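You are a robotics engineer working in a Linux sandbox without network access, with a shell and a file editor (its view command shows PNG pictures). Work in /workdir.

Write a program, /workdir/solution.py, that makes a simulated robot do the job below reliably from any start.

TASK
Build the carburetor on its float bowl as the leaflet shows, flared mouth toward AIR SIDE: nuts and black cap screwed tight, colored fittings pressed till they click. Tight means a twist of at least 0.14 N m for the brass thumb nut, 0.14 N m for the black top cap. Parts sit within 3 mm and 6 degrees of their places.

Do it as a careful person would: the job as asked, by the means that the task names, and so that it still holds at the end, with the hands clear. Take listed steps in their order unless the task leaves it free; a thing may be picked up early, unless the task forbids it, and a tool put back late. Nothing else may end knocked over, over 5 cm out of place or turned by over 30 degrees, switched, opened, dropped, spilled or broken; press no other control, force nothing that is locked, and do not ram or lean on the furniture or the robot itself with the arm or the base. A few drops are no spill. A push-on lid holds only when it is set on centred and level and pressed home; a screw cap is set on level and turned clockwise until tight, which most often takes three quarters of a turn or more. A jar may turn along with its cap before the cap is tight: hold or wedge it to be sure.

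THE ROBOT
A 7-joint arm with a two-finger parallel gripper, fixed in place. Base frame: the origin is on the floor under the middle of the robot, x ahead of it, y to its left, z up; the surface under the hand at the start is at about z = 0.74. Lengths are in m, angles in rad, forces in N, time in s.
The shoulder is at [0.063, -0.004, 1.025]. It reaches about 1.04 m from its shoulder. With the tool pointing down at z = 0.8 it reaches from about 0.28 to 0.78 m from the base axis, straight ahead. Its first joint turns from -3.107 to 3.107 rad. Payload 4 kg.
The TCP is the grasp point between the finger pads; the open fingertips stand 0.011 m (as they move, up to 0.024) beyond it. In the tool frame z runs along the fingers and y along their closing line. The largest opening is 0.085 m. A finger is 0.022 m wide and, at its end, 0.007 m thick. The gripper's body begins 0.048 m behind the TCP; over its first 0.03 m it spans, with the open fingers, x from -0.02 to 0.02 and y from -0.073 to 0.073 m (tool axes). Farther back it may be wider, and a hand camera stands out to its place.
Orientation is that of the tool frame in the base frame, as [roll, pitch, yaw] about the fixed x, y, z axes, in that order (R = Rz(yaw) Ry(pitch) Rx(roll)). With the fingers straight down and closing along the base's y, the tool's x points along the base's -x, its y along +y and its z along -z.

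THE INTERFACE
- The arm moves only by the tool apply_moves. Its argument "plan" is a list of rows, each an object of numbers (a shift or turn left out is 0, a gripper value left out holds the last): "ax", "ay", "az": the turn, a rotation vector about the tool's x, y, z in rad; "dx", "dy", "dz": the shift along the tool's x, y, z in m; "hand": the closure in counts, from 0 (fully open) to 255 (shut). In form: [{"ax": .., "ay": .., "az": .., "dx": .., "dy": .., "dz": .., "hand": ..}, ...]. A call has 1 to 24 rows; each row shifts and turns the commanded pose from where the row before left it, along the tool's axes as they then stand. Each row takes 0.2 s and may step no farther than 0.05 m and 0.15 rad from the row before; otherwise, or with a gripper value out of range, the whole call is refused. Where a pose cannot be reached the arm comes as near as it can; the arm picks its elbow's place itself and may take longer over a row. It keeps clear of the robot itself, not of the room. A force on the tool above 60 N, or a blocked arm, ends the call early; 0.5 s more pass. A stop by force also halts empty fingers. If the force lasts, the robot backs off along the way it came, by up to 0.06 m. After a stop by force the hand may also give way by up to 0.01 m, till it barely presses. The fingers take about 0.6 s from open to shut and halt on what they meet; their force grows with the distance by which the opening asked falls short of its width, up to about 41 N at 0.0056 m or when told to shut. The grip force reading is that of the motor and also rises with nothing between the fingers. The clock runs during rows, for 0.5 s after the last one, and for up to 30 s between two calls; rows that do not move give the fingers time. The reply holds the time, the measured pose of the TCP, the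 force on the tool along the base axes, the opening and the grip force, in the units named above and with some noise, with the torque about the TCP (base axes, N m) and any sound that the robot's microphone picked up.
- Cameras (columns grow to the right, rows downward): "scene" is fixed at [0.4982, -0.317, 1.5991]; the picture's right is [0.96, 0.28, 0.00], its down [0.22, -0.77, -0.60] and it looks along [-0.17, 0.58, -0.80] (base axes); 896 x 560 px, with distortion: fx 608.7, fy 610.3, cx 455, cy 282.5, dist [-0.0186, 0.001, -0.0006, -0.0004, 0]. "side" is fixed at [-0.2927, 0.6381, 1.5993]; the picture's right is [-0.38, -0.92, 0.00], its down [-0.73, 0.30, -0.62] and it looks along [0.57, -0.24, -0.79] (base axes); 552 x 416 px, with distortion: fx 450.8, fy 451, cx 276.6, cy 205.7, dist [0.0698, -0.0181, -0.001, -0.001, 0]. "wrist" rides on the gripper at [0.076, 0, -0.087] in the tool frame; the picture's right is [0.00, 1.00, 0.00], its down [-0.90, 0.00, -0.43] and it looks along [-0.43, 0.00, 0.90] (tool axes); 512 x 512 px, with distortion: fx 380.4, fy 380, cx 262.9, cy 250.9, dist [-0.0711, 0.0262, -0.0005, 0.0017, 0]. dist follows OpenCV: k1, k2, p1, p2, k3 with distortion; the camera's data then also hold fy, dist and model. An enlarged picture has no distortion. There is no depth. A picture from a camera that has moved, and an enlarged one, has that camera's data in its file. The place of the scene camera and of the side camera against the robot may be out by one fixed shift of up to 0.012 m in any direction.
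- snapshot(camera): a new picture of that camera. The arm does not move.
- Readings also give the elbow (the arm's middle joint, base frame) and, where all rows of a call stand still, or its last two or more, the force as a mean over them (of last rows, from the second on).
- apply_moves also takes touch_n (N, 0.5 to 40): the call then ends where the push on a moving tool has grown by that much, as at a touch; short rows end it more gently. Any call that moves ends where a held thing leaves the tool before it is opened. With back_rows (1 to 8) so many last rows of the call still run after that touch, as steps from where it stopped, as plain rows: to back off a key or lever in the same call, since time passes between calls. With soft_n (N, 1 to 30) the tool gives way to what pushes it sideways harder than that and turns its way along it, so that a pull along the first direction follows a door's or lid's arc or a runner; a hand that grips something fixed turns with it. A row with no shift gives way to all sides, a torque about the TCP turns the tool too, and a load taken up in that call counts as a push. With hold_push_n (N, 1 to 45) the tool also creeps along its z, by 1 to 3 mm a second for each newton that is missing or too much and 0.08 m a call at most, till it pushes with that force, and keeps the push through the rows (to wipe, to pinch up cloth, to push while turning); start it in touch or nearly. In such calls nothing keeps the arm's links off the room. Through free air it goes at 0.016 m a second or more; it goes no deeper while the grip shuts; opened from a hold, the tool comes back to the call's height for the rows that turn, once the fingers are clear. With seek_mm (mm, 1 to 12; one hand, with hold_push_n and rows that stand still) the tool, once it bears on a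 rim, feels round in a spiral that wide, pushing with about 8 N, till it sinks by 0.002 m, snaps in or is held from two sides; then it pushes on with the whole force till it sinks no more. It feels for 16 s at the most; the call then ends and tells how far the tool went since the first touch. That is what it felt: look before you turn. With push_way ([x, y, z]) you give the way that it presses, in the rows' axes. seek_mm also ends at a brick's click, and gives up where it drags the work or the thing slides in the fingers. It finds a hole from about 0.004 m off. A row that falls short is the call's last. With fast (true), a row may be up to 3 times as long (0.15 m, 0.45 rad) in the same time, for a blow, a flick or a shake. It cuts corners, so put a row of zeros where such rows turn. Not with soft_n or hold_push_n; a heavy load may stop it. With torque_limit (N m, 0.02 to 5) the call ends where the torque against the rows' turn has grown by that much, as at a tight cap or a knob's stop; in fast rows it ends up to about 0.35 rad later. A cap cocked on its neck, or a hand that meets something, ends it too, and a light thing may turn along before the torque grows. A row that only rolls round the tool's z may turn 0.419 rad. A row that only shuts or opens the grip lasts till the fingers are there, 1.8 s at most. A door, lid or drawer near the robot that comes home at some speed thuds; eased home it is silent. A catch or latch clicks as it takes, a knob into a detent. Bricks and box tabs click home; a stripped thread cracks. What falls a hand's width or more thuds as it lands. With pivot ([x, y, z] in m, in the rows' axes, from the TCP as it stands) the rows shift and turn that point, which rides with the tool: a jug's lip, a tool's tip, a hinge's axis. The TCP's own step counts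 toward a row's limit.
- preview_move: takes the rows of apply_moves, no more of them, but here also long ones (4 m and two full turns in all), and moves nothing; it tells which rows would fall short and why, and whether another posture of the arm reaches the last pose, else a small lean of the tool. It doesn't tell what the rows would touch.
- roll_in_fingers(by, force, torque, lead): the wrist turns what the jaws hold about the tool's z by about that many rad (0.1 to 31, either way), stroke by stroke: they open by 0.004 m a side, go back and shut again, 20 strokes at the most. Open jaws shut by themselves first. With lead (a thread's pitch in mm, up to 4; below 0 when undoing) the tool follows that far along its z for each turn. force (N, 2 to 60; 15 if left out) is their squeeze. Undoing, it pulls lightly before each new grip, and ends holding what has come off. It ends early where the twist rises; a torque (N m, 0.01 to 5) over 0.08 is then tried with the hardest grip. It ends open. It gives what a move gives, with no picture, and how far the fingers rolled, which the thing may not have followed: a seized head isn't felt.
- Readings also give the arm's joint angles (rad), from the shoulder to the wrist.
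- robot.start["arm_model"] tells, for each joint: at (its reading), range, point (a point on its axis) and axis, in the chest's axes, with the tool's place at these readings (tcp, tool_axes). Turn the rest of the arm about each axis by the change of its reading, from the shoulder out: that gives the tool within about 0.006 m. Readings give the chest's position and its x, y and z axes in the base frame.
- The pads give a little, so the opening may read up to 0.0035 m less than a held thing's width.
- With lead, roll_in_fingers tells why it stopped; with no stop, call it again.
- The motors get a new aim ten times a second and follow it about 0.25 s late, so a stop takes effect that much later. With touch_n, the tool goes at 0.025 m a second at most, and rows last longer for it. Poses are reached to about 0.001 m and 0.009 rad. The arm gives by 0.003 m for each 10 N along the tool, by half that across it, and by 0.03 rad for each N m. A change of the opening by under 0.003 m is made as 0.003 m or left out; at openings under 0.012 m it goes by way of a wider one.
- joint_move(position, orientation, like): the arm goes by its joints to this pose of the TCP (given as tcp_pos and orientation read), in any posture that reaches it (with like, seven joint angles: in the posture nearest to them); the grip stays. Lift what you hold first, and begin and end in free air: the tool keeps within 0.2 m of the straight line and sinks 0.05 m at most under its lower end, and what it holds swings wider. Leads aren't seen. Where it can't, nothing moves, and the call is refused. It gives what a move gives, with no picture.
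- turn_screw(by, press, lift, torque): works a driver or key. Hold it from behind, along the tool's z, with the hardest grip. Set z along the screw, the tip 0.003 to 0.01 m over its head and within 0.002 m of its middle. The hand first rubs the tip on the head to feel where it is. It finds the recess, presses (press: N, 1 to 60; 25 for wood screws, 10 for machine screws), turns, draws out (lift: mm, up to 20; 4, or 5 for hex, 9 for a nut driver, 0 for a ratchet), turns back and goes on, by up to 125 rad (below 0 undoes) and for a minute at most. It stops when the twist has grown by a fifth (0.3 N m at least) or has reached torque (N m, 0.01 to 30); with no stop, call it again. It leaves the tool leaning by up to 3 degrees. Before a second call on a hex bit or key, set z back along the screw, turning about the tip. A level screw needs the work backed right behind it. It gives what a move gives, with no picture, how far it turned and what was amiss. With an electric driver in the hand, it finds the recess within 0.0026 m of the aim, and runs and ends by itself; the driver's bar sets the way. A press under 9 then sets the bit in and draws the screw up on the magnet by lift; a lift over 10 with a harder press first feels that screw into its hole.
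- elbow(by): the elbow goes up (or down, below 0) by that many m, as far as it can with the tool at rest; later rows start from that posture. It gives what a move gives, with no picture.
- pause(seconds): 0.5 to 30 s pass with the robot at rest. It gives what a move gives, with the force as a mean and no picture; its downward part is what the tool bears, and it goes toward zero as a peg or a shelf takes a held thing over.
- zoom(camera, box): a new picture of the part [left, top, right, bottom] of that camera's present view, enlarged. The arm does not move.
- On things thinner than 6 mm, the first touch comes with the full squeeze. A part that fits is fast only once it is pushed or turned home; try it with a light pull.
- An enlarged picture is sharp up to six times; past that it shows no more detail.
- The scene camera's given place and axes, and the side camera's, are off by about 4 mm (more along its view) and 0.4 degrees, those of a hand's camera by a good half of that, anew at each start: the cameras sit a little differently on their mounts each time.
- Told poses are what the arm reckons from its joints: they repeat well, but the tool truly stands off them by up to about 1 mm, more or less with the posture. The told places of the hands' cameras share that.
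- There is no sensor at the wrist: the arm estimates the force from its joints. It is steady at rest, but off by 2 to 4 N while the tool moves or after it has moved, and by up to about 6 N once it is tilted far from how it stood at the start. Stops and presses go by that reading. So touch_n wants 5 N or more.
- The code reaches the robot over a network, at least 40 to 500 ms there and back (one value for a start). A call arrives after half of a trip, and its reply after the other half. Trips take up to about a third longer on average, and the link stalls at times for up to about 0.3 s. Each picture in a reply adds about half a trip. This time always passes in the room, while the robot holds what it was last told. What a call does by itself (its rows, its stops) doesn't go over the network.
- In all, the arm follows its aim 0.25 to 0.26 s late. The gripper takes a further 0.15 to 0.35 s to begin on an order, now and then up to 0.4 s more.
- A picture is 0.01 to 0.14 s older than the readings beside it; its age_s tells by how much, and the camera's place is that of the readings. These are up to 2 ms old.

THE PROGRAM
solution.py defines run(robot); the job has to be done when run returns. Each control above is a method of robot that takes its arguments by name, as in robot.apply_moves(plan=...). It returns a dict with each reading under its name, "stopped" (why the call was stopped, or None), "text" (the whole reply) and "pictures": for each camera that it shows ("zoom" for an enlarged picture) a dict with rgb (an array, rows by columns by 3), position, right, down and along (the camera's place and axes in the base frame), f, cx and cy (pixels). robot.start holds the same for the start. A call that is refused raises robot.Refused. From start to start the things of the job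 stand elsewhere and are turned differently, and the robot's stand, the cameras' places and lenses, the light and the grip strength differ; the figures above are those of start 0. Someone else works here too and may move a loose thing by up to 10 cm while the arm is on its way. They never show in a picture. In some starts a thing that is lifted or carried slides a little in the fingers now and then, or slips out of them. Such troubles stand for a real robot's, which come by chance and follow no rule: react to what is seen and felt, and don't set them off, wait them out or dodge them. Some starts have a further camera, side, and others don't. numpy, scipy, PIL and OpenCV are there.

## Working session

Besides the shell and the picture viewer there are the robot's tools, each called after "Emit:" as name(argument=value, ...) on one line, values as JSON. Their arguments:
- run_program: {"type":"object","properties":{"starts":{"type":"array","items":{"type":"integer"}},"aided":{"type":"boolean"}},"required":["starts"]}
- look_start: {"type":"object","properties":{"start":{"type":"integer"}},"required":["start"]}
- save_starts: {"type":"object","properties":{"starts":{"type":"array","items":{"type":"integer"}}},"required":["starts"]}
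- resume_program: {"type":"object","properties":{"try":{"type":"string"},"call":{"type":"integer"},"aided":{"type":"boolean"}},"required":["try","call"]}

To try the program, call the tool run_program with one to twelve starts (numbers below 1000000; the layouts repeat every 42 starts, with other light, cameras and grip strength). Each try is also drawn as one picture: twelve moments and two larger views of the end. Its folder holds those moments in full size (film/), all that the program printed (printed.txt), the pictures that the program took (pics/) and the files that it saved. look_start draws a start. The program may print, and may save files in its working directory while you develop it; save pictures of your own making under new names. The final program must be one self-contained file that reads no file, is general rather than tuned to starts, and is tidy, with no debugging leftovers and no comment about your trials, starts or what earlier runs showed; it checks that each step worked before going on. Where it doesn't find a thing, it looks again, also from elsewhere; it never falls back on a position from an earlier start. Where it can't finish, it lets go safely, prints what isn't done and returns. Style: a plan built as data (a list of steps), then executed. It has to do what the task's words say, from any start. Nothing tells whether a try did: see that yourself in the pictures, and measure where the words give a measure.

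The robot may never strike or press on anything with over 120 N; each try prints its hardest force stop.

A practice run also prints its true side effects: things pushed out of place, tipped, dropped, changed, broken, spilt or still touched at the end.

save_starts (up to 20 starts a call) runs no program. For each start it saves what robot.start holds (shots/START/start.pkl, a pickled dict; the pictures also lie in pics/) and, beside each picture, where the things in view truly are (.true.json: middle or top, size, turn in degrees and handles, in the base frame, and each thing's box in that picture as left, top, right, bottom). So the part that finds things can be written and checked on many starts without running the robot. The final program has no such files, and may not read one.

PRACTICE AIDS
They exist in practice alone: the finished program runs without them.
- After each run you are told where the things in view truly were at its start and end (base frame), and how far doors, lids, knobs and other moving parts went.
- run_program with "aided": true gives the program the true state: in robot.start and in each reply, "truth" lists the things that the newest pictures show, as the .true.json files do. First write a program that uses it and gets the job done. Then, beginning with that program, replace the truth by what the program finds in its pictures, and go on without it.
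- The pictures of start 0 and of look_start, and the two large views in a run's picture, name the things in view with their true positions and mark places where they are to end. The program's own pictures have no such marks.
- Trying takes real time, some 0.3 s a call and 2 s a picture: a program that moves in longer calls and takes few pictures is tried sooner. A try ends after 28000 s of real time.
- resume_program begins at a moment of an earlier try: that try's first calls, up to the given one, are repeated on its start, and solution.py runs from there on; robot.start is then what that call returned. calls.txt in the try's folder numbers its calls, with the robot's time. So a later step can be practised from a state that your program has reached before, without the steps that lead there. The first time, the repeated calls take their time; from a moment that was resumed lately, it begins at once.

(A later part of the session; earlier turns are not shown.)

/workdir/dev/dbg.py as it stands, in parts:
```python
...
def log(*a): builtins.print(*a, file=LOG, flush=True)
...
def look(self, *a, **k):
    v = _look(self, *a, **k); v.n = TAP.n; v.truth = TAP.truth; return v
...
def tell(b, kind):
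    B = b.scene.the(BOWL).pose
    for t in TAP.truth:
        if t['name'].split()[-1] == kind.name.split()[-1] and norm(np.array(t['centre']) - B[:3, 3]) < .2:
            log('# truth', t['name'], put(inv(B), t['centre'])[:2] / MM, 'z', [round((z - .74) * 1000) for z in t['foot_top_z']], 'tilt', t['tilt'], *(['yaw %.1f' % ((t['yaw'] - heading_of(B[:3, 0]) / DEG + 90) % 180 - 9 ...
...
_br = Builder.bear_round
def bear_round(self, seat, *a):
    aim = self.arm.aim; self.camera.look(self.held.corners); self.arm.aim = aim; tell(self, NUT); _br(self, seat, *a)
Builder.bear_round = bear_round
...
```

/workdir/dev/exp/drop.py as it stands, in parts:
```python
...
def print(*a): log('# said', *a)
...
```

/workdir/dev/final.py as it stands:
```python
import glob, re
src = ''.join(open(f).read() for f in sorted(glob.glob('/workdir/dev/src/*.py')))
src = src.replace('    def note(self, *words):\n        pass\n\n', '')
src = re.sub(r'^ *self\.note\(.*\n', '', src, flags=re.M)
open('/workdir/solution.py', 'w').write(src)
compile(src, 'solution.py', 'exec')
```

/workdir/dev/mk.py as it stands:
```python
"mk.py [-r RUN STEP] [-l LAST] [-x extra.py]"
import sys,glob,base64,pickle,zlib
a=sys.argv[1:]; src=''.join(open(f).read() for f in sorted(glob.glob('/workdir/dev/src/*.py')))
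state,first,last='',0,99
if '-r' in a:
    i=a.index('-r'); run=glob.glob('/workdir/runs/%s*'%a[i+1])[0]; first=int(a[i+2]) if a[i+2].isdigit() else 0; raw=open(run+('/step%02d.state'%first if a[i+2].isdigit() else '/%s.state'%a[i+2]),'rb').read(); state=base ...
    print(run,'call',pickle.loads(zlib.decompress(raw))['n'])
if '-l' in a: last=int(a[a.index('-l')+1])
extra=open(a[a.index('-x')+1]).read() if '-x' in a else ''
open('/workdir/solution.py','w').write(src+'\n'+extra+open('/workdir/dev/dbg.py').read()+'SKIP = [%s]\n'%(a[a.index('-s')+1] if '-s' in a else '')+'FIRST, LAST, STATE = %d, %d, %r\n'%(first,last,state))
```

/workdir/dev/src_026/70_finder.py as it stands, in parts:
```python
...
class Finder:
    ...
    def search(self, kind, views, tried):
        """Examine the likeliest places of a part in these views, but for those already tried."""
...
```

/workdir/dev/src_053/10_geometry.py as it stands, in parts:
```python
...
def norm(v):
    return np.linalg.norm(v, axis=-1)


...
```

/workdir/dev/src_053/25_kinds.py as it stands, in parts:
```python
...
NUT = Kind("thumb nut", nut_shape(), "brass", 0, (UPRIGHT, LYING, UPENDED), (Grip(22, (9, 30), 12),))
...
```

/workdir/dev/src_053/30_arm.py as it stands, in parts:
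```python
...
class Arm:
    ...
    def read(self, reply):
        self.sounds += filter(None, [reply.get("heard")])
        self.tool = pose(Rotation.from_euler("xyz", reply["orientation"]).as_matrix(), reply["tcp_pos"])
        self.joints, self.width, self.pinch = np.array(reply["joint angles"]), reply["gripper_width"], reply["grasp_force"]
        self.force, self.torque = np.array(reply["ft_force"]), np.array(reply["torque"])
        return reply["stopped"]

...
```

```bash
cd /workdir; python3 - <<'E'
s=open('dev/dbg.py').read()
s=s.replace("aim = self.arm.aim; self.camera.look(self.held.corners); self.arm.aim = aim; tell(self, NUT); _br(self, seat, *a)","r = _br(self, seat, *a); log('# bear_round', r); return r")
open('dev/dbg.py','w').write(s)
E
python3 dev/mk.py; cat dev/br.sh
```

```text
#!/bin/bash
# brief log
awk '/^# (grasp|over|check|trouble|truth|twist|variant)|^==|^Traceback|Error|^cpu/{print}' $1/log.txt | cut -c1-${2:-110} | awk '/^# (over|twist)/{printf "%s ", $3; next} {print}'
```

Emit:
run_program(starts=[172,173,174,175,176,177,178,179,180,181,182,183])

```text
start 172: the program ran to its end; ended at 1968 s after 1047 calls; force stops 0; side effects: none; picture: runs/056_start172/film.png
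truly, at the start (base frame, m): black float middle [0.41, 0.265, 0.752], turned 121.0 degrees; black float middle [0.084, 0.661, 0.752], turned 119.0 degrees; green bowl gasket middle [0.106, 0.502, 0.755], turned -45.0 degrees; carburetor body middle [0.29, 0.398, 0.779], turned 114.0 degrees; throttle slide middle [0.477, 0.24, 0.769], turned 73.0 degrees; brass jet needle middle [0.588, 0.262, 0.778], turned -45.0 degrees; slide spring middle [0.326, 0.228, 0.752], turned 92.0 degrees; brass thumb nut middle [0.287, 0.65, 0.751], turned 24.0 degrees; brass thumb nut middle [0.471, 0.494, 0.751], turned -60.0 degrees; black top cap middle [0.769, 0.182, 0.758], turned -29.0 degrees; red cable boot middle [0.585, 0.301, 0.748], turned -70.0 degrees; blue choke plunger middle [0.623, 0.066, 0.748], turned -101.0 degrees; yellow vent cap middle [0.672, 0.177, 0.773], turned -45.0 degrees; white fuel inlet middle [0.714, 0.134, 0.779], turned -45.0 degrees; carburetor leaflet middle [0.49, 0.713, 0.873], turned -36.0 degrees
truly, at the end (base frame, m): black float middle [0.482, 0.367, 0.776], turned 134.0 degrees; black float middle [0.458, 0.39, 0.776], turned 135.0 degrees; green bowl gasket middle [0.469, 0.378, 0.793], turned 135.0 degrees; carburetor body middle [0.469, 0.377, 0.834], turned -45.0 degrees; throttle slide middle [0.471, 0.378, 0.836], turned 86.0 degrees; brass jet needle middle [0.471, 0.379, 0.838], turned 34.0 degrees; slide spring middle [0.472, 0.379, 0.872], turned 92.0 degrees; brass thumb nut middle [0.515, 0.333, 0.815], turned -92.0 degrees; brass thumb nut middle [0.425, 0.424, 0.815], turned -78.0 degrees; black top cap middle [0.471, 0.379, 0.881], turned 87.0 degrees; red cable boot middle [0.471, 0.379, 0.903], turned -81.0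 degrees; blue choke plunger middle [0.496, 0.404, 0.859], turned -15.0 degrees; yellow vent cap middle [0.444, 0.352, 0.859], turned -31.0 degrees; white fuel inlet middle [0.476, 0.345, 0.848], turned 30.0 degrees
Done: first float on its pin
Done: second float on its pin
Done: gasket over the studs
Done: body over the studs
Done: first thumb nut
Done: second thumb nut
Done: white inlet in the side boss
Done: blue choke in the rear boss
Done: yellow vent in the front boss
Done: slide in the tower
Done: needle in the slide
Done: spring in the slide
Done: black cap on the tower
Done: red boot on the cap

start 173: the program ran to its end; ended at 1967 s after 1012 calls; force stops 0; side effects: none; picture: runs/056_start173/film.png
truly, at the start (base frame, m): black float middle [0.46, -0.085, 0.752], turned -82.0 degrees; black float middle [0.334, -0.007, 0.752], turned -139.0 degrees; green bowl gasket middle [0.38, 0.33, 0.755], turned -90.0 degrees; carburetor body middle [0.483, 0.119, 0.779], turned -169.0 degrees; throttle slide middle [0.362, -0.225, 0.769], turned 15.0 degrees; brass jet needle middle [0.551, -0.18, 0.778], turned -90.0 degrees; slide spring middle [0.44, -0.392, 0.752], turned -54.0 degrees; brass thumb nut middle [0.441, -0.007, 0.751], turned 156.0 degrees; brass thumb nut middle [0.345, 0.154, 0.751], turned -126.0 degrees; black top cap middle [0.526, -0.477, 0.758], turned 64.0 degrees; red cable boot middle [0.486, -0.139, 0.748], turned 55.0 degrees; blue choke plunger middle [0.623, -0.162, 0.748], turned 175.0 degrees; yellow vent cap middle [0.55, -0.3, 0.773], turned -90.0 degrees; white fuel inlet middle [0.55, -0.36, 0.779], turned -90.0 degrees
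truly, at the end (base frame, m): black float middle [0.55, -0.031, 0.776], turned -91.0 degrees; black float middle [0.55, 0.002, 0.776], turned -89.0 degrees; green bowl gasket middle [0.55, -0.015, 0.793], turned 90.0 degrees; carburetor body middle [0.548, -0.015, 0.834], turned -90.0 degrees; throttle slide middle [0.55, -0.015, 0.836], turned 45.0 degrees; brass jet needle middle [0.55, -0.015, 0.838], turned -9.0 degrees; slide spring middle [0.551, -0.015, 0.872], turned -10.0 degrees; brass thumb nut middle [0.55, -0.079, 0.815], turned -140.0 degrees; brass thumb nut middle [0.55, 0.049, 0.815], turned -127.0 degrees; black top cap middle [0.55, -0.015, 0.882], turned -103.0 degrees; red cable boot middle [0.55, -0.015, 0.903], turned -118.0 degrees; blue choke plunger middle [0.586, -0.015, 0.859], turned -42.0 degrees; yellow vent cap middle [0.512, -0.015, 0.859], turned -77.0 degrees; white fuel inlet middle [0.53, -0.043, 0.848], turned -16.0 degrees
Done: first float on its pin
Done: second float on its pin
Done: gasket over the studs
Done: body over the studs
Done: first thumb nut
Done: second thumb nut
Done: white inlet in the side boss
Done: blue choke in the rear boss
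Done: yellow vent in the front boss
Done: slide in the tower
Done: needle in the slide
Done: spring in the slide
Done: black cap on the tower
Done: red boot on the cap

start 174: the program ran to its end; ended at 1740 s after 971 calls; force stops 0; side effects: none; picture: runs/056_start174/film.png
truly, at the start (base frame, m): black float middle [0.482, 0.316, 0.752], turned 70.0 degrees; black float middle [0.311, 0.411, 0.752], turned -81.0 degrees; green bowl gasket middle [0.176, 0.505, 0.755], turned -46.0 degrees; carburetor body middle [0.351, 0.564, 0.779], turned 174.0 degrees; throttle slide middle [0.558, -0.004, 0.769], turned 153.0 degrees; brass jet needle middle [0.659, 0.262, 0.778], turned -45.0 degrees; slide spring middle [0.59, 0.139, 0.752], turned 57.0 degrees; brass thumb nut middle [0.241, 0.378, 0.751], turned 48.0 degrees; brass thumb nut middle [0.234, 0.697, 0.751], turned 82.0 degrees; black top cap middle [0.653, 0.368, 0.758], turned -171.0 degrees; red cable boot middle [0.448, 0.158, 0.748], turned 103.0 degrees; blue choke plunger middle [0.405, 0.324, 0.748], turned -134.0 degrees; yellow vent cap middle [0.742, 0.177, 0.773], turned -45.0 degrees; white fuel inlet middle [0.785, 0.135, 0.779], turned -45.0 degrees
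truly, at the end (base frame, m): black float middle [0.53, 0.39, 0.776], turned 135.0 degrees; black float middle [0.552, 0.367, 0.776], turned -47.0 degrees; green bowl gasket middle [0.542, 0.378, 0.793], turned 135.0 degrees; carburetor body middle [0.54, 0.377, 0.834], turned -45.0 degrees; throttle slide middle [0.541, 0.379, 0.836], turned -169.0 degrees; brass jet needle middle [0.541, 0.379, 0.838], turned 46.0 degrees; slide spring middle [0.542, 0.379, 0.872], turned 87.0 degrees; brass thumb nut middle [0.586, 0.333, 0.815], turned -95.0 degrees; brass thumb nut middle [0.496, 0.424, 0.815], turned -69.0 degrees; black top cap middle [0.541, 0.379, 0.882], turned -27.0 degrees; red cable boot middle [0.541, 0.379, 0.903], turned 140.0 degrees; blue choke plunger middle [0.567, 0.404, 0.859], turned -100.0 degrees; yellow vent cap middle [0.514, 0.352, 0.859], turned -30.0 degrees; white fuel inlet middle [0.547, 0.345, 0.848], turned 45.0 degrees
Done: first float on its pin
second float on its pin: the float slipped out of the fingers
Done: second float on its pin
Done: gasket over the studs
Done: body over the studs
Done: first thumb nut
Done: second thumb nut
Done: white inlet in the side boss
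Done: blue choke in the rear boss
Done: yellow vent in the front boss
slide in the tower: the throttle slide slipped out of the fingers
Done: slide in the tower
Done: needle in the slide
Done: spring in the slide
Done: black cap on the tower
Done: red boot on the cap

start 175: the program ran to its end; ended at 1802 s after 973 calls; force stops 0; side effects: none; picture: runs/056_start175/film.png
truly, at the start (base frame, m): black float middle [0.184, 0.317, 0.752], turned 160.0 degrees; black float middle [0.194, 0.705, 0.752], turned -73.0 degrees; green bowl gasket middle [0.072, 0.536, 0.755], turned -40.0 degrees; carburetor body middle [0.271, 0.549, 0.779], turned -113.0 degrees; throttle slide middle [0.746, 0.226, 0.769], turned -58.0 degrees; brass jet needle middle [0.553, 0.298, 0.778], turned -45.0 degrees; slide spring middle [0.27, 0.26, 0.752], turned -165.0 degrees; brass thumb nut middle [0.274, 0.742, 0.751], turned 37.0 degrees; brass thumb nut middle [0.086, 0.424, 0.751], turned -147.0 degrees; black top cap middle [0.337, 0.301, 0.758], turned -102.0 degrees; red cable boot middle [0.675, 0.209, 0.748], turned 140.0 degrees; blue choke plunger middle [0.455, 0.099, 0.748], turned -144.0 degrees; yellow vent cap middle [0.636, 0.212, 0.773], turned -45.0 degrees; white fuel inlet middle [0.679, 0.17, 0.779], turned -45.0 degrees
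truly, at the end (base frame, m): black float middle [0.447, 0.403, 0.776], turned 136.0 degrees; black float middle [0.423, 0.425, 0.776], turned -44.0 degrees; green bowl gasket middle [0.435, 0.413, 0.793], turned -45.0 degrees; carburetor body middle [0.433, 0.413, 0.834], turned -45.0 degrees; throttle slide middle [0.434, 0.414, 0.836], turned -33.0 degrees; brass jet needle middle [0.434, 0.414, 0.838], turned -37.0 degrees; slide spring middle [0.435, 0.415, 0.872], turned -166.0 degrees; brass thumb nut middle [0.39, 0.459, 0.815], turned -68.0 degrees; brass thumb nut middle [0.48, 0.368, 0.815], turned -70.0 degrees; black top cap middle [0.435, 0.415, 0.882], turned 67.0 degrees; red cable boot middle [0.435, 0.415, 0.903], turned 165.0 degrees; blue choke plunger middle [0.46, 0.44, 0.859], turned -67.0 degrees; yellow vent cap middle [0.408, 0.388, 0.859], turned -45.0 degrees; white fuel inlet middle [0.441, 0.381, 0.848], turned 29.0 degrees
Done: first float on its pin
Done: second float on its pin
Done: gasket over the studs
Done: body over the studs
Done: first thumb nut
Done: second thumb nut
Done: white inlet in the side boss
Done: blue choke in the rear boss
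Done: yellow vent in the front boss
Done: slide in the tower
Done: needle in the slide
Done: spring in the slide
Done: black cap on the tower
Done: red boot on the cap

start 176: the program ran to its end; ended at 1936 s after 980 calls; force stops 0; side effects: none; picture: runs/056_start176/film.png
truly, at the start (base frame, m): black float middle [0.001, 0.57, 0.752], turned 73.0 degrees; black float middle [0.268, 0.372, 0.752], turned 125.0 degrees; green bowl gasket middle [0.106, 0.573, 0.755], turned -45.0 degrees; carburetor body middle [0.366, 0.58, 0.779], turned -43.0 degrees; throttle slide middle [0.448, 0.347, 0.769], turned -137.0 degrees; brass jet needle middle [0.588, 0.333, 0.778], turned -45.0 degrees; slide spring middle [0.491, 0.095, 0.752], turned 33.0 degrees; brass thumb nut middle [0.266, 0.455, 0.751], turned 127.0 degrees; brass thumb nut middle [-0.028, 0.625, 0.751], turned -39.0 degrees; black top cap middle [0.515, 0.155, 0.758], turned -58.0 degrees; red cable boot middle [0.528, 0.302, 0.748], turned 165.0 degrees; blue choke plunger middle [0.381, 0.207, 0.748], turned 143.0 degrees; yellow vent cap middle [0.672, 0.248, 0.773], turned -45.0 degrees; white fuel inlet middle [0.714, 0.205, 0.779], turned -45.0 degrees
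truly, at the end (base frame, m): black float middle [0.482, 0.437, 0.776], turned -45.0 degrees; black float middle [0.458, 0.461, 0.776], turned 135.0 degrees; green bowl gasket middle [0.47, 0.449, 0.793], turned -45.0 degrees; carburetor body middle [0.469, 0.448, 0.834], turned -45.0 degrees; throttle slide middle [0.47, 0.449, 0.836], turned -139.0 degrees; brass jet needle middle [0.47, 0.449, 0.838], turned -34.0 degrees; slide spring middle [0.47, 0.449, 0.872], turned 61.0 degrees; brass thumb nut middle [0.515, 0.404, 0.815], turned -89.0 degrees; brass thumb nut middle [0.425, 0.494, 0.815], turned 75.0 degrees; black top cap middle [0.47, 0.449, 0.882], turned 125.0 degrees; red cable boot middle [0.47, 0.449, 0.903], turned -56.0 degrees; blue choke plunger middle [0.496, 0.475, 0.859], turned -11.0 degrees; yellow vent cap middle [0.443, 0.423, 0.859], turned 0.0 degrees; white fuel inlet middle [0.476, 0.415, 0.848], turned 29.0 degrees
Done: first float on its pin
Done: second float on its pin
Done: gasket over the studs
Done: body over the studs
Done: first thumb nut
Done: second thumb nut
Done: white inlet in the side boss
Done: blue choke in the rear boss
Done: yellow vent in the front boss
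Done: slide in the tower
Done: needle in the slide
Done: spring in the slide
Done: black cap on the tower
Done: red boot on the cap

start 177: the program ran to its end; ended at 1725 s after 976 calls; force stops 0; side effects: none; picture: runs/056_start177/film.png
truly, at the start (base frame, m): black float middle [0.457, 0.273, 0.752], turned 68.0 degrees; black float middle [0.336, 0.382, 0.752], turned 151.0 degrees; green bowl gasket middle [0.035, 0.573, 0.755], turned -45.0 degrees; carburetor body middle [0.213, 0.572, 0.779], turned 38.0 degrees; throttle slide middle [0.736, 0.175, 0.769], turned -70.0 degrees; brass jet needle middle [0.517, 0.333, 0.778], turned -45.0 degrees; slide spring middle [0.537, 0.379, 0.752], turned 142.0 degrees; brass thumb nut middle [0.174, 0.436, 0.751], turned 115.0 degrees; brass thumb nut middle [0.199, 0.696, 0.751], turned 111.0 degrees; black top cap middle [0.483, 0.108, 0.758], turned -67.0 degrees; red cable boot middle [0.238, 0.262, 0.748], turned 140.0 degrees; blue choke plunger middle [0.458, 0.175, 0.748], turned -85.0 degrees; yellow vent cap middle [0.601, 0.248, 0.773], turned -45.0 degrees; white fuel inlet middle [0.643, 0.205, 0.779], turned -45.0 degrees; tip-up leaflet middle [0.726, 0.436, 0.873], turned 135.0 degrees
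truly, at the end (base frame, m): black float middle [0.387, 0.461, 0.776], turned 134.0 degrees; black float middle [0.411, 0.437, 0.776], turned 135.0 degrees; green bowl gasket middle [0.399, 0.449, 0.793], turned -45.0 degrees; carburetor body middle [0.398, 0.447, 0.834], turned -45.0 degrees; slide spring middle [0.4, 0.449, 0.872], turned 158.0 degrees; brass thumb nut middle [0.354, 0.494, 0.815], turned -74.0 degrees; brass thumb nut middle [0.445, 0.404, 0.815], turned -91.0 degrees; black top cap middle [0.4, 0.449, 0.881], turned 30.0 degrees; red cable boot middle [0.4, 0.449, 0.903], turned -53.0 degrees; blue choke plunger middle [0.425, 0.474, 0.859], turned -54.0 degrees; yellow vent cap middle [0.373, 0.422, 0.859], turned -30.0 degrees; white fuel inlet middle [0.405, 0.415, 0.848], turned 29.0 degrees
first float on its pin: the float is no longer at its place
Done: first float on its pin
Done: second float on its pin
Done: gasket over the studs
Done: body over the studs
Done: first thumb nut
Done: second thumb nut
Done: white inlet in the side boss
Done: blue choke in the rear boss
Done: yellow vent in the front boss
Done: slide in the tower
Done: needle in the slide
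Done: spring in the slide
Done: black cap on the tower
Done: red boot on the cap

start 178: the program ran to its end; ended at 1965 s after 1015 calls; force stops 0; side effects: none; picture: runs/056_start178/film.png
truly, at the start (base frame, m): black float middle [0.399, 0.254, 0.752], turned -120.0 degrees; black float middle [0.273, 0.427, 0.752], turned -100.0 degrees; green bowl gasket middle [0.141, 0.467, 0.755], turned -45.0 degrees; carburetor body middle [0.379, 0.453, 0.779], turned 138.0 degrees; throttle slide middle [0.57, 0.144, 0.769], turned 122.0 degrees; brass jet needle middle [0.623, 0.227, 0.778], turned -45.0 degrees; slide spring middle [0.709, 0.039, 0.752], turned 170.0 degrees; brass thumb nut middle [0.148, 0.618, 0.751], turned 144.0 degrees; brass thumb nut middle [0.45, 0.524, 0.751], turned 110.0 degrees; black top cap middle [0.449, 0.076, 0.758], turned 7.0 degrees; red cable boot middle [0.574, 0.0, 0.748], turned 94.0 degrees; blue choke plunger middle [0.346, 0.317, 0.748], turned -126.0 degrees; yellow vent cap middle [0.707, 0.142, 0.773], turned -45.0 degrees; white fuel inlet middle [0.75, 0.099, 0.779], turned -45.0 degrees
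truly, at the end (base frame, m): black float middle [0.494, 0.355, 0.776], turned -45.0 degrees; black float middle [0.517, 0.331, 0.776], turned -45.0 degrees; green bowl gasket middle [0.506, 0.344, 0.793], turned 135.0 degrees; carburetor body middle [0.504, 0.342, 0.834], turned -45.0 degrees; throttle slide middle [0.506, 0.344, 0.836], turned 150.0 degrees; brass jet needle middle [0.506, 0.344, 0.838], turned -15.0 degrees; slide spring middle [0.506, 0.343, 0.872], turned -146.0 degrees; brass thumb nut middle [0.46, 0.388, 0.815], turned -57.0 degrees; brass thumb nut middle [0.551, 0.298, 0.815], turned 73.0 degrees; black top cap middle [0.506, 0.343, 0.882], turned -180.0 degrees; red cable boot middle [0.506, 0.343, 0.903], turned -65.0 degrees; blue choke plunger middle [0.531, 0.369, 0.859], turned -64.0 degrees; yellow vent cap middle [0.479, 0.316, 0.859], turned -30.0 degrees; white fuel inlet middle [0.511, 0.309, 0.848], turned 45.0 degrees
Done: first float on its pin
Done: second float on its pin
Done: gasket over the studs
Done: body over the studs
Done: first thumb nut
Done: second thumb nut
Done: white inlet in the side boss
Done: blue choke in the rear boss
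Done: yellow vent in the front boss
Done: slide in the tower
Done: needle in the slide
Done: spring in the slide
Done: black cap on the tower
Done: red boot on the cap

start 179: the program ran to its end; ended at 1972 s after 1167 calls; force stops 0; side effects: none; picture: runs/056_start179/film.png
truly, at the start (base frame, m): black float middle [0.179, 0.424, 0.752], turned 55.0 degrees; black float middle [0.074, 0.729, 0.752], turned -152.0 degrees; green bowl gasket middle [0.106, 0.573, 0.755], turned -45.0 degrees; carburetor body middle [0.288, 0.481, 0.779], turned 34.0 degrees; throttle slide middle [0.426, 0.266, 0.769], turned -12.0 degrees; brass jet needle middle [0.588, 0.333, 0.778], turned -45.0 degrees; slide spring middle [0.36, 0.218, 0.752], turned -155.0 degrees; brass thumb nut middle [0.237, 0.613, 0.751], turned 31.0 degrees; brass thumb nut middle [0.205, 0.719, 0.751], turned -1.0 degrees; black top cap middle [0.474, 0.138, 0.758], turned -41.0 degrees; red cable boot middle [0.373, 0.401, 0.748], turned 10.0 degrees; blue choke plunger middle [0.777, 0.249, 0.748], turned -23.0 degrees; yellow vent cap middle [0.672, 0.248, 0.773], turned -45.0 degrees; white fuel inlet middle [0.714, 0.205, 0.779], turned -45.0 degrees
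truly, at the end (base frame, m): black float middle [0.482, 0.438, 0.776], turned -48.0 degrees; black float middle [0.458, 0.461, 0.776], turned 136.0 degrees; green bowl gasket middle [0.47, 0.449, 0.793], turned -45.0 degrees; carburetor body middle [0.469, 0.448, 0.834], turned -45.0 degrees; throttle slide middle [0.47, 0.449, 0.836], turned 5.0 degrees; brass jet needle middle [0.47, 0.449, 0.838], turned -19.0 degrees; slide spring middle [0.471, 0.45, 0.872], turned -142.0 degrees; brass thumb nut middle [0.425, 0.494, 0.815], turned -97.0 degrees; brass thumb nut middle [0.515, 0.404, 0.815], turned -82.0 degrees; black top cap middle [0.47, 0.45, 0.882], turned 141.0 degrees; red cable boot middle [0.47, 0.45, 0.903], turned -69.0 degrees; blue choke plunger middle [0.496, 0.475, 0.859], turned -68.0 degrees; yellow vent cap middle [0.444, 0.423, 0.859], turned -15.0 degrees; white fuel inlet middle [0.476, 0.416, 0.848], turned 30.0 degrees
Done: first float on its pin
Done: second float on its pin
Done: gasket over the studs
Done: body over the studs
Done: first thumb nut
Done: second thumb nut
Done: white inlet in the side boss
Done: blue choke in the rear boss
Done: yellow vent in the front boss
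Done: slide in the tower
Done: needle in the slide
Done: spring in the slide
Done: black cap on the tower
Done: red boot on the cap

start 180: the program ran to its end; ended at 2243 s after 1071 calls; force stops 0; side effects: none; picture: runs/056_start180/film.png
truly, at the start (base frame, m): black float middle [0.314, 0.279, 0.752], turned -18.0 degrees; black float middle [0.276, 0.357, 0.752], turned 87.0 degrees; green bowl gasket middle [0.177, 0.431, 0.755], turned -45.0 degrees; carburetor body middle [0.383, 0.473, 0.779], turned -136.0 degrees; throttle slide middle [0.514, 0.077, 0.769], turned 93.0 degrees; brass jet needle middle [0.659, 0.192, 0.778], turned -45.0 degrees; slide spring middle [0.683, 0.103, 0.752], turned -142.0 degrees; brass thumb nut middle [0.439, 0.405, 0.751], turned -88.0 degrees; brass thumb nut middle [0.448, 0.262, 0.751], turned -112.0 degrees; black top cap middle [0.588, 0.018, 0.758], turned -41.0 degrees; red cable boot middle [0.601, 0.373, 0.748], turned 169.0 degrees; blue choke plunger middle [0.836, -0.011, 0.748], turned -24.0 degrees; yellow vent cap middle [0.742, 0.106, 0.773], turned -45.0 degrees; white fuel inlet middle [0.785, 0.064, 0.779], turned -45.0 degrees; carburetor leaflet middle [0.545, 0.679, 0.873], turned -44.0 degrees
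truly, at the end (base frame, m): black float middle [0.529, 0.319, 0.776], turned -45.0 degrees; black float middle [0.552, 0.296, 0.776], turned 133.0 degrees; green bowl gasket middle [0.541, 0.308, 0.793], turned 135.0 degrees; carburetor body middle [0.539, 0.306, 0.834], turned -45.0 degrees; throttle slide middle [0.54, 0.308, 0.836], turned 108.0 degrees; brass jet needle middle [0.541, 0.308, 0.838], turned -52.0 degrees; slide spring middle [0.54, 0.308, 0.872], turned -128.0 degrees; brass thumb nut middle [0.496, 0.353, 0.815], turned -96.0 degrees; brass thumb nut middle [0.586, 0.262, 0.815], turned 124.0 degrees; black top cap middle [0.54, 0.308, 0.882], turned 142.0 degrees; red cable boot middle [0.54, 0.308, 0.903], turned -61.0 degrees; blue choke plunger middle [0.566, 0.333, 0.859], turned -133.0 degrees; yellow vent cap middle [0.513, 0.281, 0.859], turned -30.0 degrees; white fuel inlet middle [0.546, 0.274, 0.848], turned 29.0 degrees
Done: first float on its pin
second float on its pin: the float is no longer at its place
Done: second float on its pin
Done: gasket over the studs
Done: body over the studs
Done: first thumb nut
Done: second thumb nut
Done: white inlet in the side boss
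Done: blue choke in the rear boss
Done: yellow vent in the front boss
Done: slide in the tower
Done: needle in the slide
Done: spring in the slide
Done: black cap on the tower
Done: red boot on the cap

start 181: the program ran to its end; ended at 1717 s after 998 calls; force stops 0; side effects: none; picture: runs/056_start181/film.png
truly, at the start (base frame, m): black float middle [0.509, 0.146, 0.752], turned 115.0 degrees; black float middle [0.34, 0.605, 0.752], turned 121.0 degrees; green bowl gasket middle [0.141, 0.467, 0.755], turned -45.0 degrees; carburetor body middle [0.385, 0.449, 0.779], turned 35.0 degrees; throttle slide middle [0.608, 0.022, 0.769], turned -73.0 degrees; brass jet needle middle [0.623, 0.227, 0.778], turned -45.0 degrees; slide spring middle [0.631, -0.084, 0.752], turned 132.0 degrees; brass thumb nut middle [0.417, 0.266, 0.751], turned 148.0 degrees; brass thumb nut middle [0.227, 0.369, 0.751], turned 28.0 degrees; black top cap middle [0.353, 0.175, 0.758], turned -3.0 degrees; red cable boot middle [0.434, 0.125, 0.748], turned 168.0 degrees; blue choke plunger middle [0.675, 0.254, 0.748], turned -95.0 degrees; yellow vent cap middle [0.707, 0.142, 0.773], turned -45.0 degrees; white fuel inlet middle [0.75, 0.099, 0.779], turned -45.0 degrees
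truly, at the end (base frame, m): black float middle [0.495, 0.354, 0.776], turned 135.0 degrees; black float middle [0.517, 0.332, 0.776], turned 135.0 degrees; green bowl gasket middle [0.505, 0.343, 0.793], turned 135.0 degrees; carburetor body middle [0.504, 0.342, 0.834], turned -45.0 degrees; throttle slide middle [0.505, 0.344, 0.836], turned -46.0 degrees; brass jet needle middle [0.505, 0.344, 0.838], turned -51.0 degrees; slide spring middle [0.505, 0.344, 0.872], turned 178.0 degrees; brass thumb nut middle [0.46, 0.388, 0.815], turned 123.0 degrees; brass thumb nut middle [0.551, 0.298, 0.815], turned -102.0 degrees; black top cap middle [0.505, 0.344, 0.882], turned 155.0 degrees; red cable boot middle [0.505, 0.344, 0.903], turned 152.0 degrees; blue choke plunger middle [0.53, 0.369, 0.859], turned -69.0 degrees; yellow vent cap middle [0.478, 0.316, 0.859], turned -15.0 degrees; white fuel inlet middle [0.511, 0.31, 0.848], turned 31.0 degrees
Done: first float on its pin
Done: second float on its pin
Done: gasket over the studs
Done: body over the studs
Done: first thumb nut
Done: second thumb nut
Done: white inlet in the side boss
Done: blue choke in the rear boss
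Done: yellow vent in the front boss
Done: slide in the tower
Done: needle in the slide
Done: spring in the slide
Done: black cap on the tower
Done: red boot on the cap

start 182: the program ran to its end; ended at 2094 s after 1193 calls; force stops 0; side effects: none; picture: runs/056_start182/film.png
truly, at the start (base frame, m): black float middle [0.279, 0.533, 0.752], turned 29.0 degrees; black float middle [0.219, 0.46, 0.752], turned 112.0 degrees; green bowl gasket middle [0.037, 0.57, 0.755], turned -46.0 degrees; carburetor body middle [0.342, 0.288, 0.779], turned -135.0 degrees; throttle slide middle [0.532, 0.179, 0.769], turned 27.0 degrees; brass jet needle middle [0.517, 0.333, 0.778], turned -45.0 degrees; slide spring middle [0.504, 0.095, 0.752], turned -158.0 degrees; brass thumb nut middle [0.38, 0.606, 0.751], turned 44.0 degrees; brass thumb nut middle [0.139, 0.459, 0.751], turned 120.0 degrees; black top cap middle [0.442, 0.156, 0.758], turned -24.0 degrees; red cable boot middle [0.7, 0.246, 0.748], turned 18.0 degrees; blue choke plunger middle [0.633, 0.106, 0.748], turned -143.0 degrees; yellow vent cap middle [0.601, 0.248, 0.773], turned -45.0 degrees; white fuel inlet middle [0.643, 0.205, 0.779], turned -45.0 degrees
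truly, at the end (base frame, m): black float middle [0.388, 0.46, 0.776], turned -45.0 degrees; black float middle [0.411, 0.437, 0.776], turned 135.0 degrees; green bowl gasket middle [0.4, 0.448, 0.793], turned -45.0 degrees; carburetor body middle [0.398, 0.448, 0.834], turned -45.0 degrees; throttle slide middle [0.399, 0.45, 0.836], turned 70.0 degrees; brass jet needle middle [0.399, 0.45, 0.838], turned 33.0 degrees; slide spring middle [0.399, 0.449, 0.872], turned -113.0 degrees; brass thumb nut middle [0.354, 0.494, 0.815], turned -102.0 degrees; brass thumb nut middle [0.445, 0.404, 0.815], turned -90.0 degrees; black top cap middle [0.399, 0.45, 0.882], turned 158.0 degrees; red cable boot middle [0.399, 0.45, 0.903], turned 141.0 degrees; blue choke plunger middle [0.424, 0.475, 0.859], turned -68.0 degrees; yellow vent cap middle [0.372, 0.423, 0.859], turned -30.0 degrees; white fuel inlet middle [0.405, 0.416, 0.848], turned 28.0 degrees
Done: first float on its pin
second float on its pin: the float is no longer at its place
Done: second float on its pin
Done: gasket over the studs
Done: body over the studs
Done: first thumb nut
Done: second thumb nut
Done: white inlet in the side boss
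Done: blue choke in the rear boss
Done: yellow vent in the front boss
Done: slide in the tower
Done: needle in the slide
Done: spring in the slide
Done: black cap on the tower
Done: red boot on the cap

start 183: the program ran to its end; ended at 2018 s after 1013 calls; force stops 0; side effects: none; picture: runs/056_start183/film.png
truly, at the start (base frame, m): black float middle [0.186, 0.378, 0.752], turned 89.0 degrees; black float middle [0.29, 0.581, 0.752], turned 124.0 degrees; green bowl gasket middle [0.106, 0.573, 0.755], turned -45.0 degrees; carburetor body middle [0.341, 0.344, 0.779], turned -155.0 degrees; throttle slide middle [0.513, 0.175, 0.769], turned -147.0 degrees; brass jet needle middle [0.588, 0.333, 0.778], turned -45.0 degrees; slide spring middle [0.782, 0.208, 0.752], turned -104.0 degrees; brass thumb nut middle [0.232, 0.703, 0.751], turned 69.0 degrees; brass thumb nut middle [0.402, 0.593, 0.751], turned 180.0 degrees; black top cap middle [0.628, 0.058, 0.758], turned 137.0 degrees; red cable boot middle [0.471, 0.298, 0.748], turned -45.0 degrees; blue choke plunger middle [0.615, 0.171, 0.748], turned -11.0 degrees; yellow vent cap middle [0.672, 0.247, 0.773], turned -45.0 degrees; white fuel inlet middle [0.714, 0.205, 0.779], turned -45.0 degrees
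truly, at the end (base frame, m): black float middle [0.482, 0.438, 0.776], turned 137.0 degrees; black float middle [0.46, 0.46, 0.776], turned 132.0 degrees; green bowl gasket middle [0.471, 0.449, 0.793], turned -45.0 degrees; carburetor body middle [0.468, 0.448, 0.834], turned -45.0 degrees; throttle slide middle [0.469, 0.449, 0.836], turned -120.0 degrees; brass jet needle middle [0.469, 0.449, 0.838], turned -39.0 degrees; slide spring middle [0.469, 0.449, 0.872], turned -77.0 degrees; brass thumb nut middle [0.425, 0.494, 0.815], turned 110.0 degrees; brass thumb nut middle [0.515, 0.404, 0.815], turned -66.0 degrees; black top cap middle [0.47, 0.449, 0.88], turned -51.0 degrees; red cable boot middle [0.47, 0.449, 0.901], turned 154.0 degrees; blue choke plunger middle [0.495, 0.475, 0.859], turned -37.0 degrees; yellow vent cap middle [0.443, 0.423, 0.859], turned 31.0 degrees; white fuel inlet middle [0.475, 0.416, 0.848], turned 45.0 degrees
Done: first float on its pin
Done: second float on its pin
Done: gasket over the studs
Done: body over the studs
first thumb nut: the thumb nut is no longer at its place
Done: first thumb nut
Done: second thumb nut
Done: white inlet in the side boss
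Done: blue choke in the rear boss
Done: yellow vent in the front boss
Done: slide in the tower
Done: needle in the slide
Done: spring in the slide
Done: black cap on the tower
Done: red boot on the cap
```

```bash
cd /workdir; cat > dev/mg.py <<'E'
import re,glob,sys,numpy as np
for d in sorted(glob.glob('/workdir/runs/%s*'%sys.argv[1]),key=lambda d:int(d.split('start')[1])):
    L=open(d+'/log.txt').read().split('\n'); step=None; tw={}; g={}; br={}; heard={}; fmax=0; chk={}; nb={}
    for l in L:
        if l.startswith('=='): step=int(l.split()[1])
        if l.startswith('# twist'): tw.setdefault(step,[]).append(float(l.split()[2]))
        if 'torque_limit' in l: g[step]=re.search(r' g=(\d+)',l)[1]
        if l.startswith('# borne'): nb[step]=nb.get(step,0)+1
        if l.startswith('# bear_round'): br[step]=l.split()[2][0]+str(nb[step])
        m=re.search(r"'heard': (.*)\}",l)
        if m: heard.setdefault(step,[]).append(re.sub(r"[^a-z ]",'',m[1]).split()[-1] if 'snap' not in m[1] and 'click' not in m[1] else 'c')
        m=re.search(r'F=\[([^\]]*)\]',l)
        if m: fmax=max(fmax,np.linalg.norm(np.array(m[1].split(),float)))
    print(d.split('start')[1],' '.join('%d: g%s n%d %.2f %s|'%(k,g[k],len(v),np.mean(v[-6:]),br.get(k,'')) for k,v in tw.items()),' '.join('%d%s'%(k,''.join(v)) for k,v in heard.items()),'F%.0f'%fmax, L[-2].split('calls')[0])
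E
python3 dev/mg.py 056; grep -h trouble runs/056*/log.txt | sort | uniq -c
```

```text
172 4: g41 n6 0.21 T2| 5: g40 n6 0.19 T3| 12: g18 n6 0.31 | 6c 7c 8c 13c F30 cpu 151 
173 4: g43 n6 0.19 | 5: g43 n7 0.14 | 12: g18 n6 0.28 | 6c 7c 8c 13c F27 cpu 159 
174 4: g42 n6 0.17 | 5: g42 n6 0.18 | 12: g16 n6 0.36 | 1thud 6c 7c 8c 13c F26 cpu 141 
175 4: g43 n6 0.18 | 5: g44 n6 0.18 | 12: g16 n6 0.27 | 6c 7c 8c 13c F29 cpu 124 
176 4: g40 n6 0.23 T2| 5: g40 n6 0.18 T2| 12: g16 n6 0.33 | 6c 7c 8c 13c F27 cpu 136 
177 4: g50 n6 0.21 | 5: g50 n6 0.20 | 12: g19 n6 0.17 | 6c 7c 8c 13c F30 cpu 136 
178 4: g36 n6 0.29 T2| 5: g36 n6 0.23 T3| 12: g17 n6 0.32 | 6c 7c 8c 13c F28 cpu 146 
179 4: g27 n12 0.14 T2| 5: g28 n16 0.16 T2| 12: g15 n6 0.22 | 6c 7c 8c 13c F29 cpu 144 
180 4: g41 n6 0.14 T2| 5: g42 n6 0.22 T2| 12: g20 n6 0.27 | 6c 7c 8c 13c F29 cpu 167 
181 4: g40 n6 0.16 T3| 5: g40 n6 0.22 T2| 12: g18 n6 0.33 | 6c 7c 8c 13c F31 cpu 147 
182 4: g41 n23 0.14 T2| 5: g41 n6 0.23 T2| 12: g18 n6 0.27 | 6c 7c 8c 13c F28 cpu 148 
183 4: g45 n7 0.17 | 5: g46 n6 0.24 | 12: g17 n6 0.22 | 6c 7c 8c 13c F36 cpu 147 
      3 # trouble the float is no longer at its place
      1 # trouble the float slipped out of the fingers
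      1 # trouble the throttle slide slipped out of the fingers
      1 # trouble the thumb nut is no longer at its place
```

```bash
cd /workdir && python3 dev/final.py && awk 'length>135' solution.py | head; wc -l solution.py; grep -n "note\|open(\|pickle\|truth" solution.py | head -20; python3 -m py_compile solution.py && echo ok; python3 -m pyflakes solution.py 2>&1 | head
```

```text
2044 solution.py
ok
python3.13: No module named pyflakes
```

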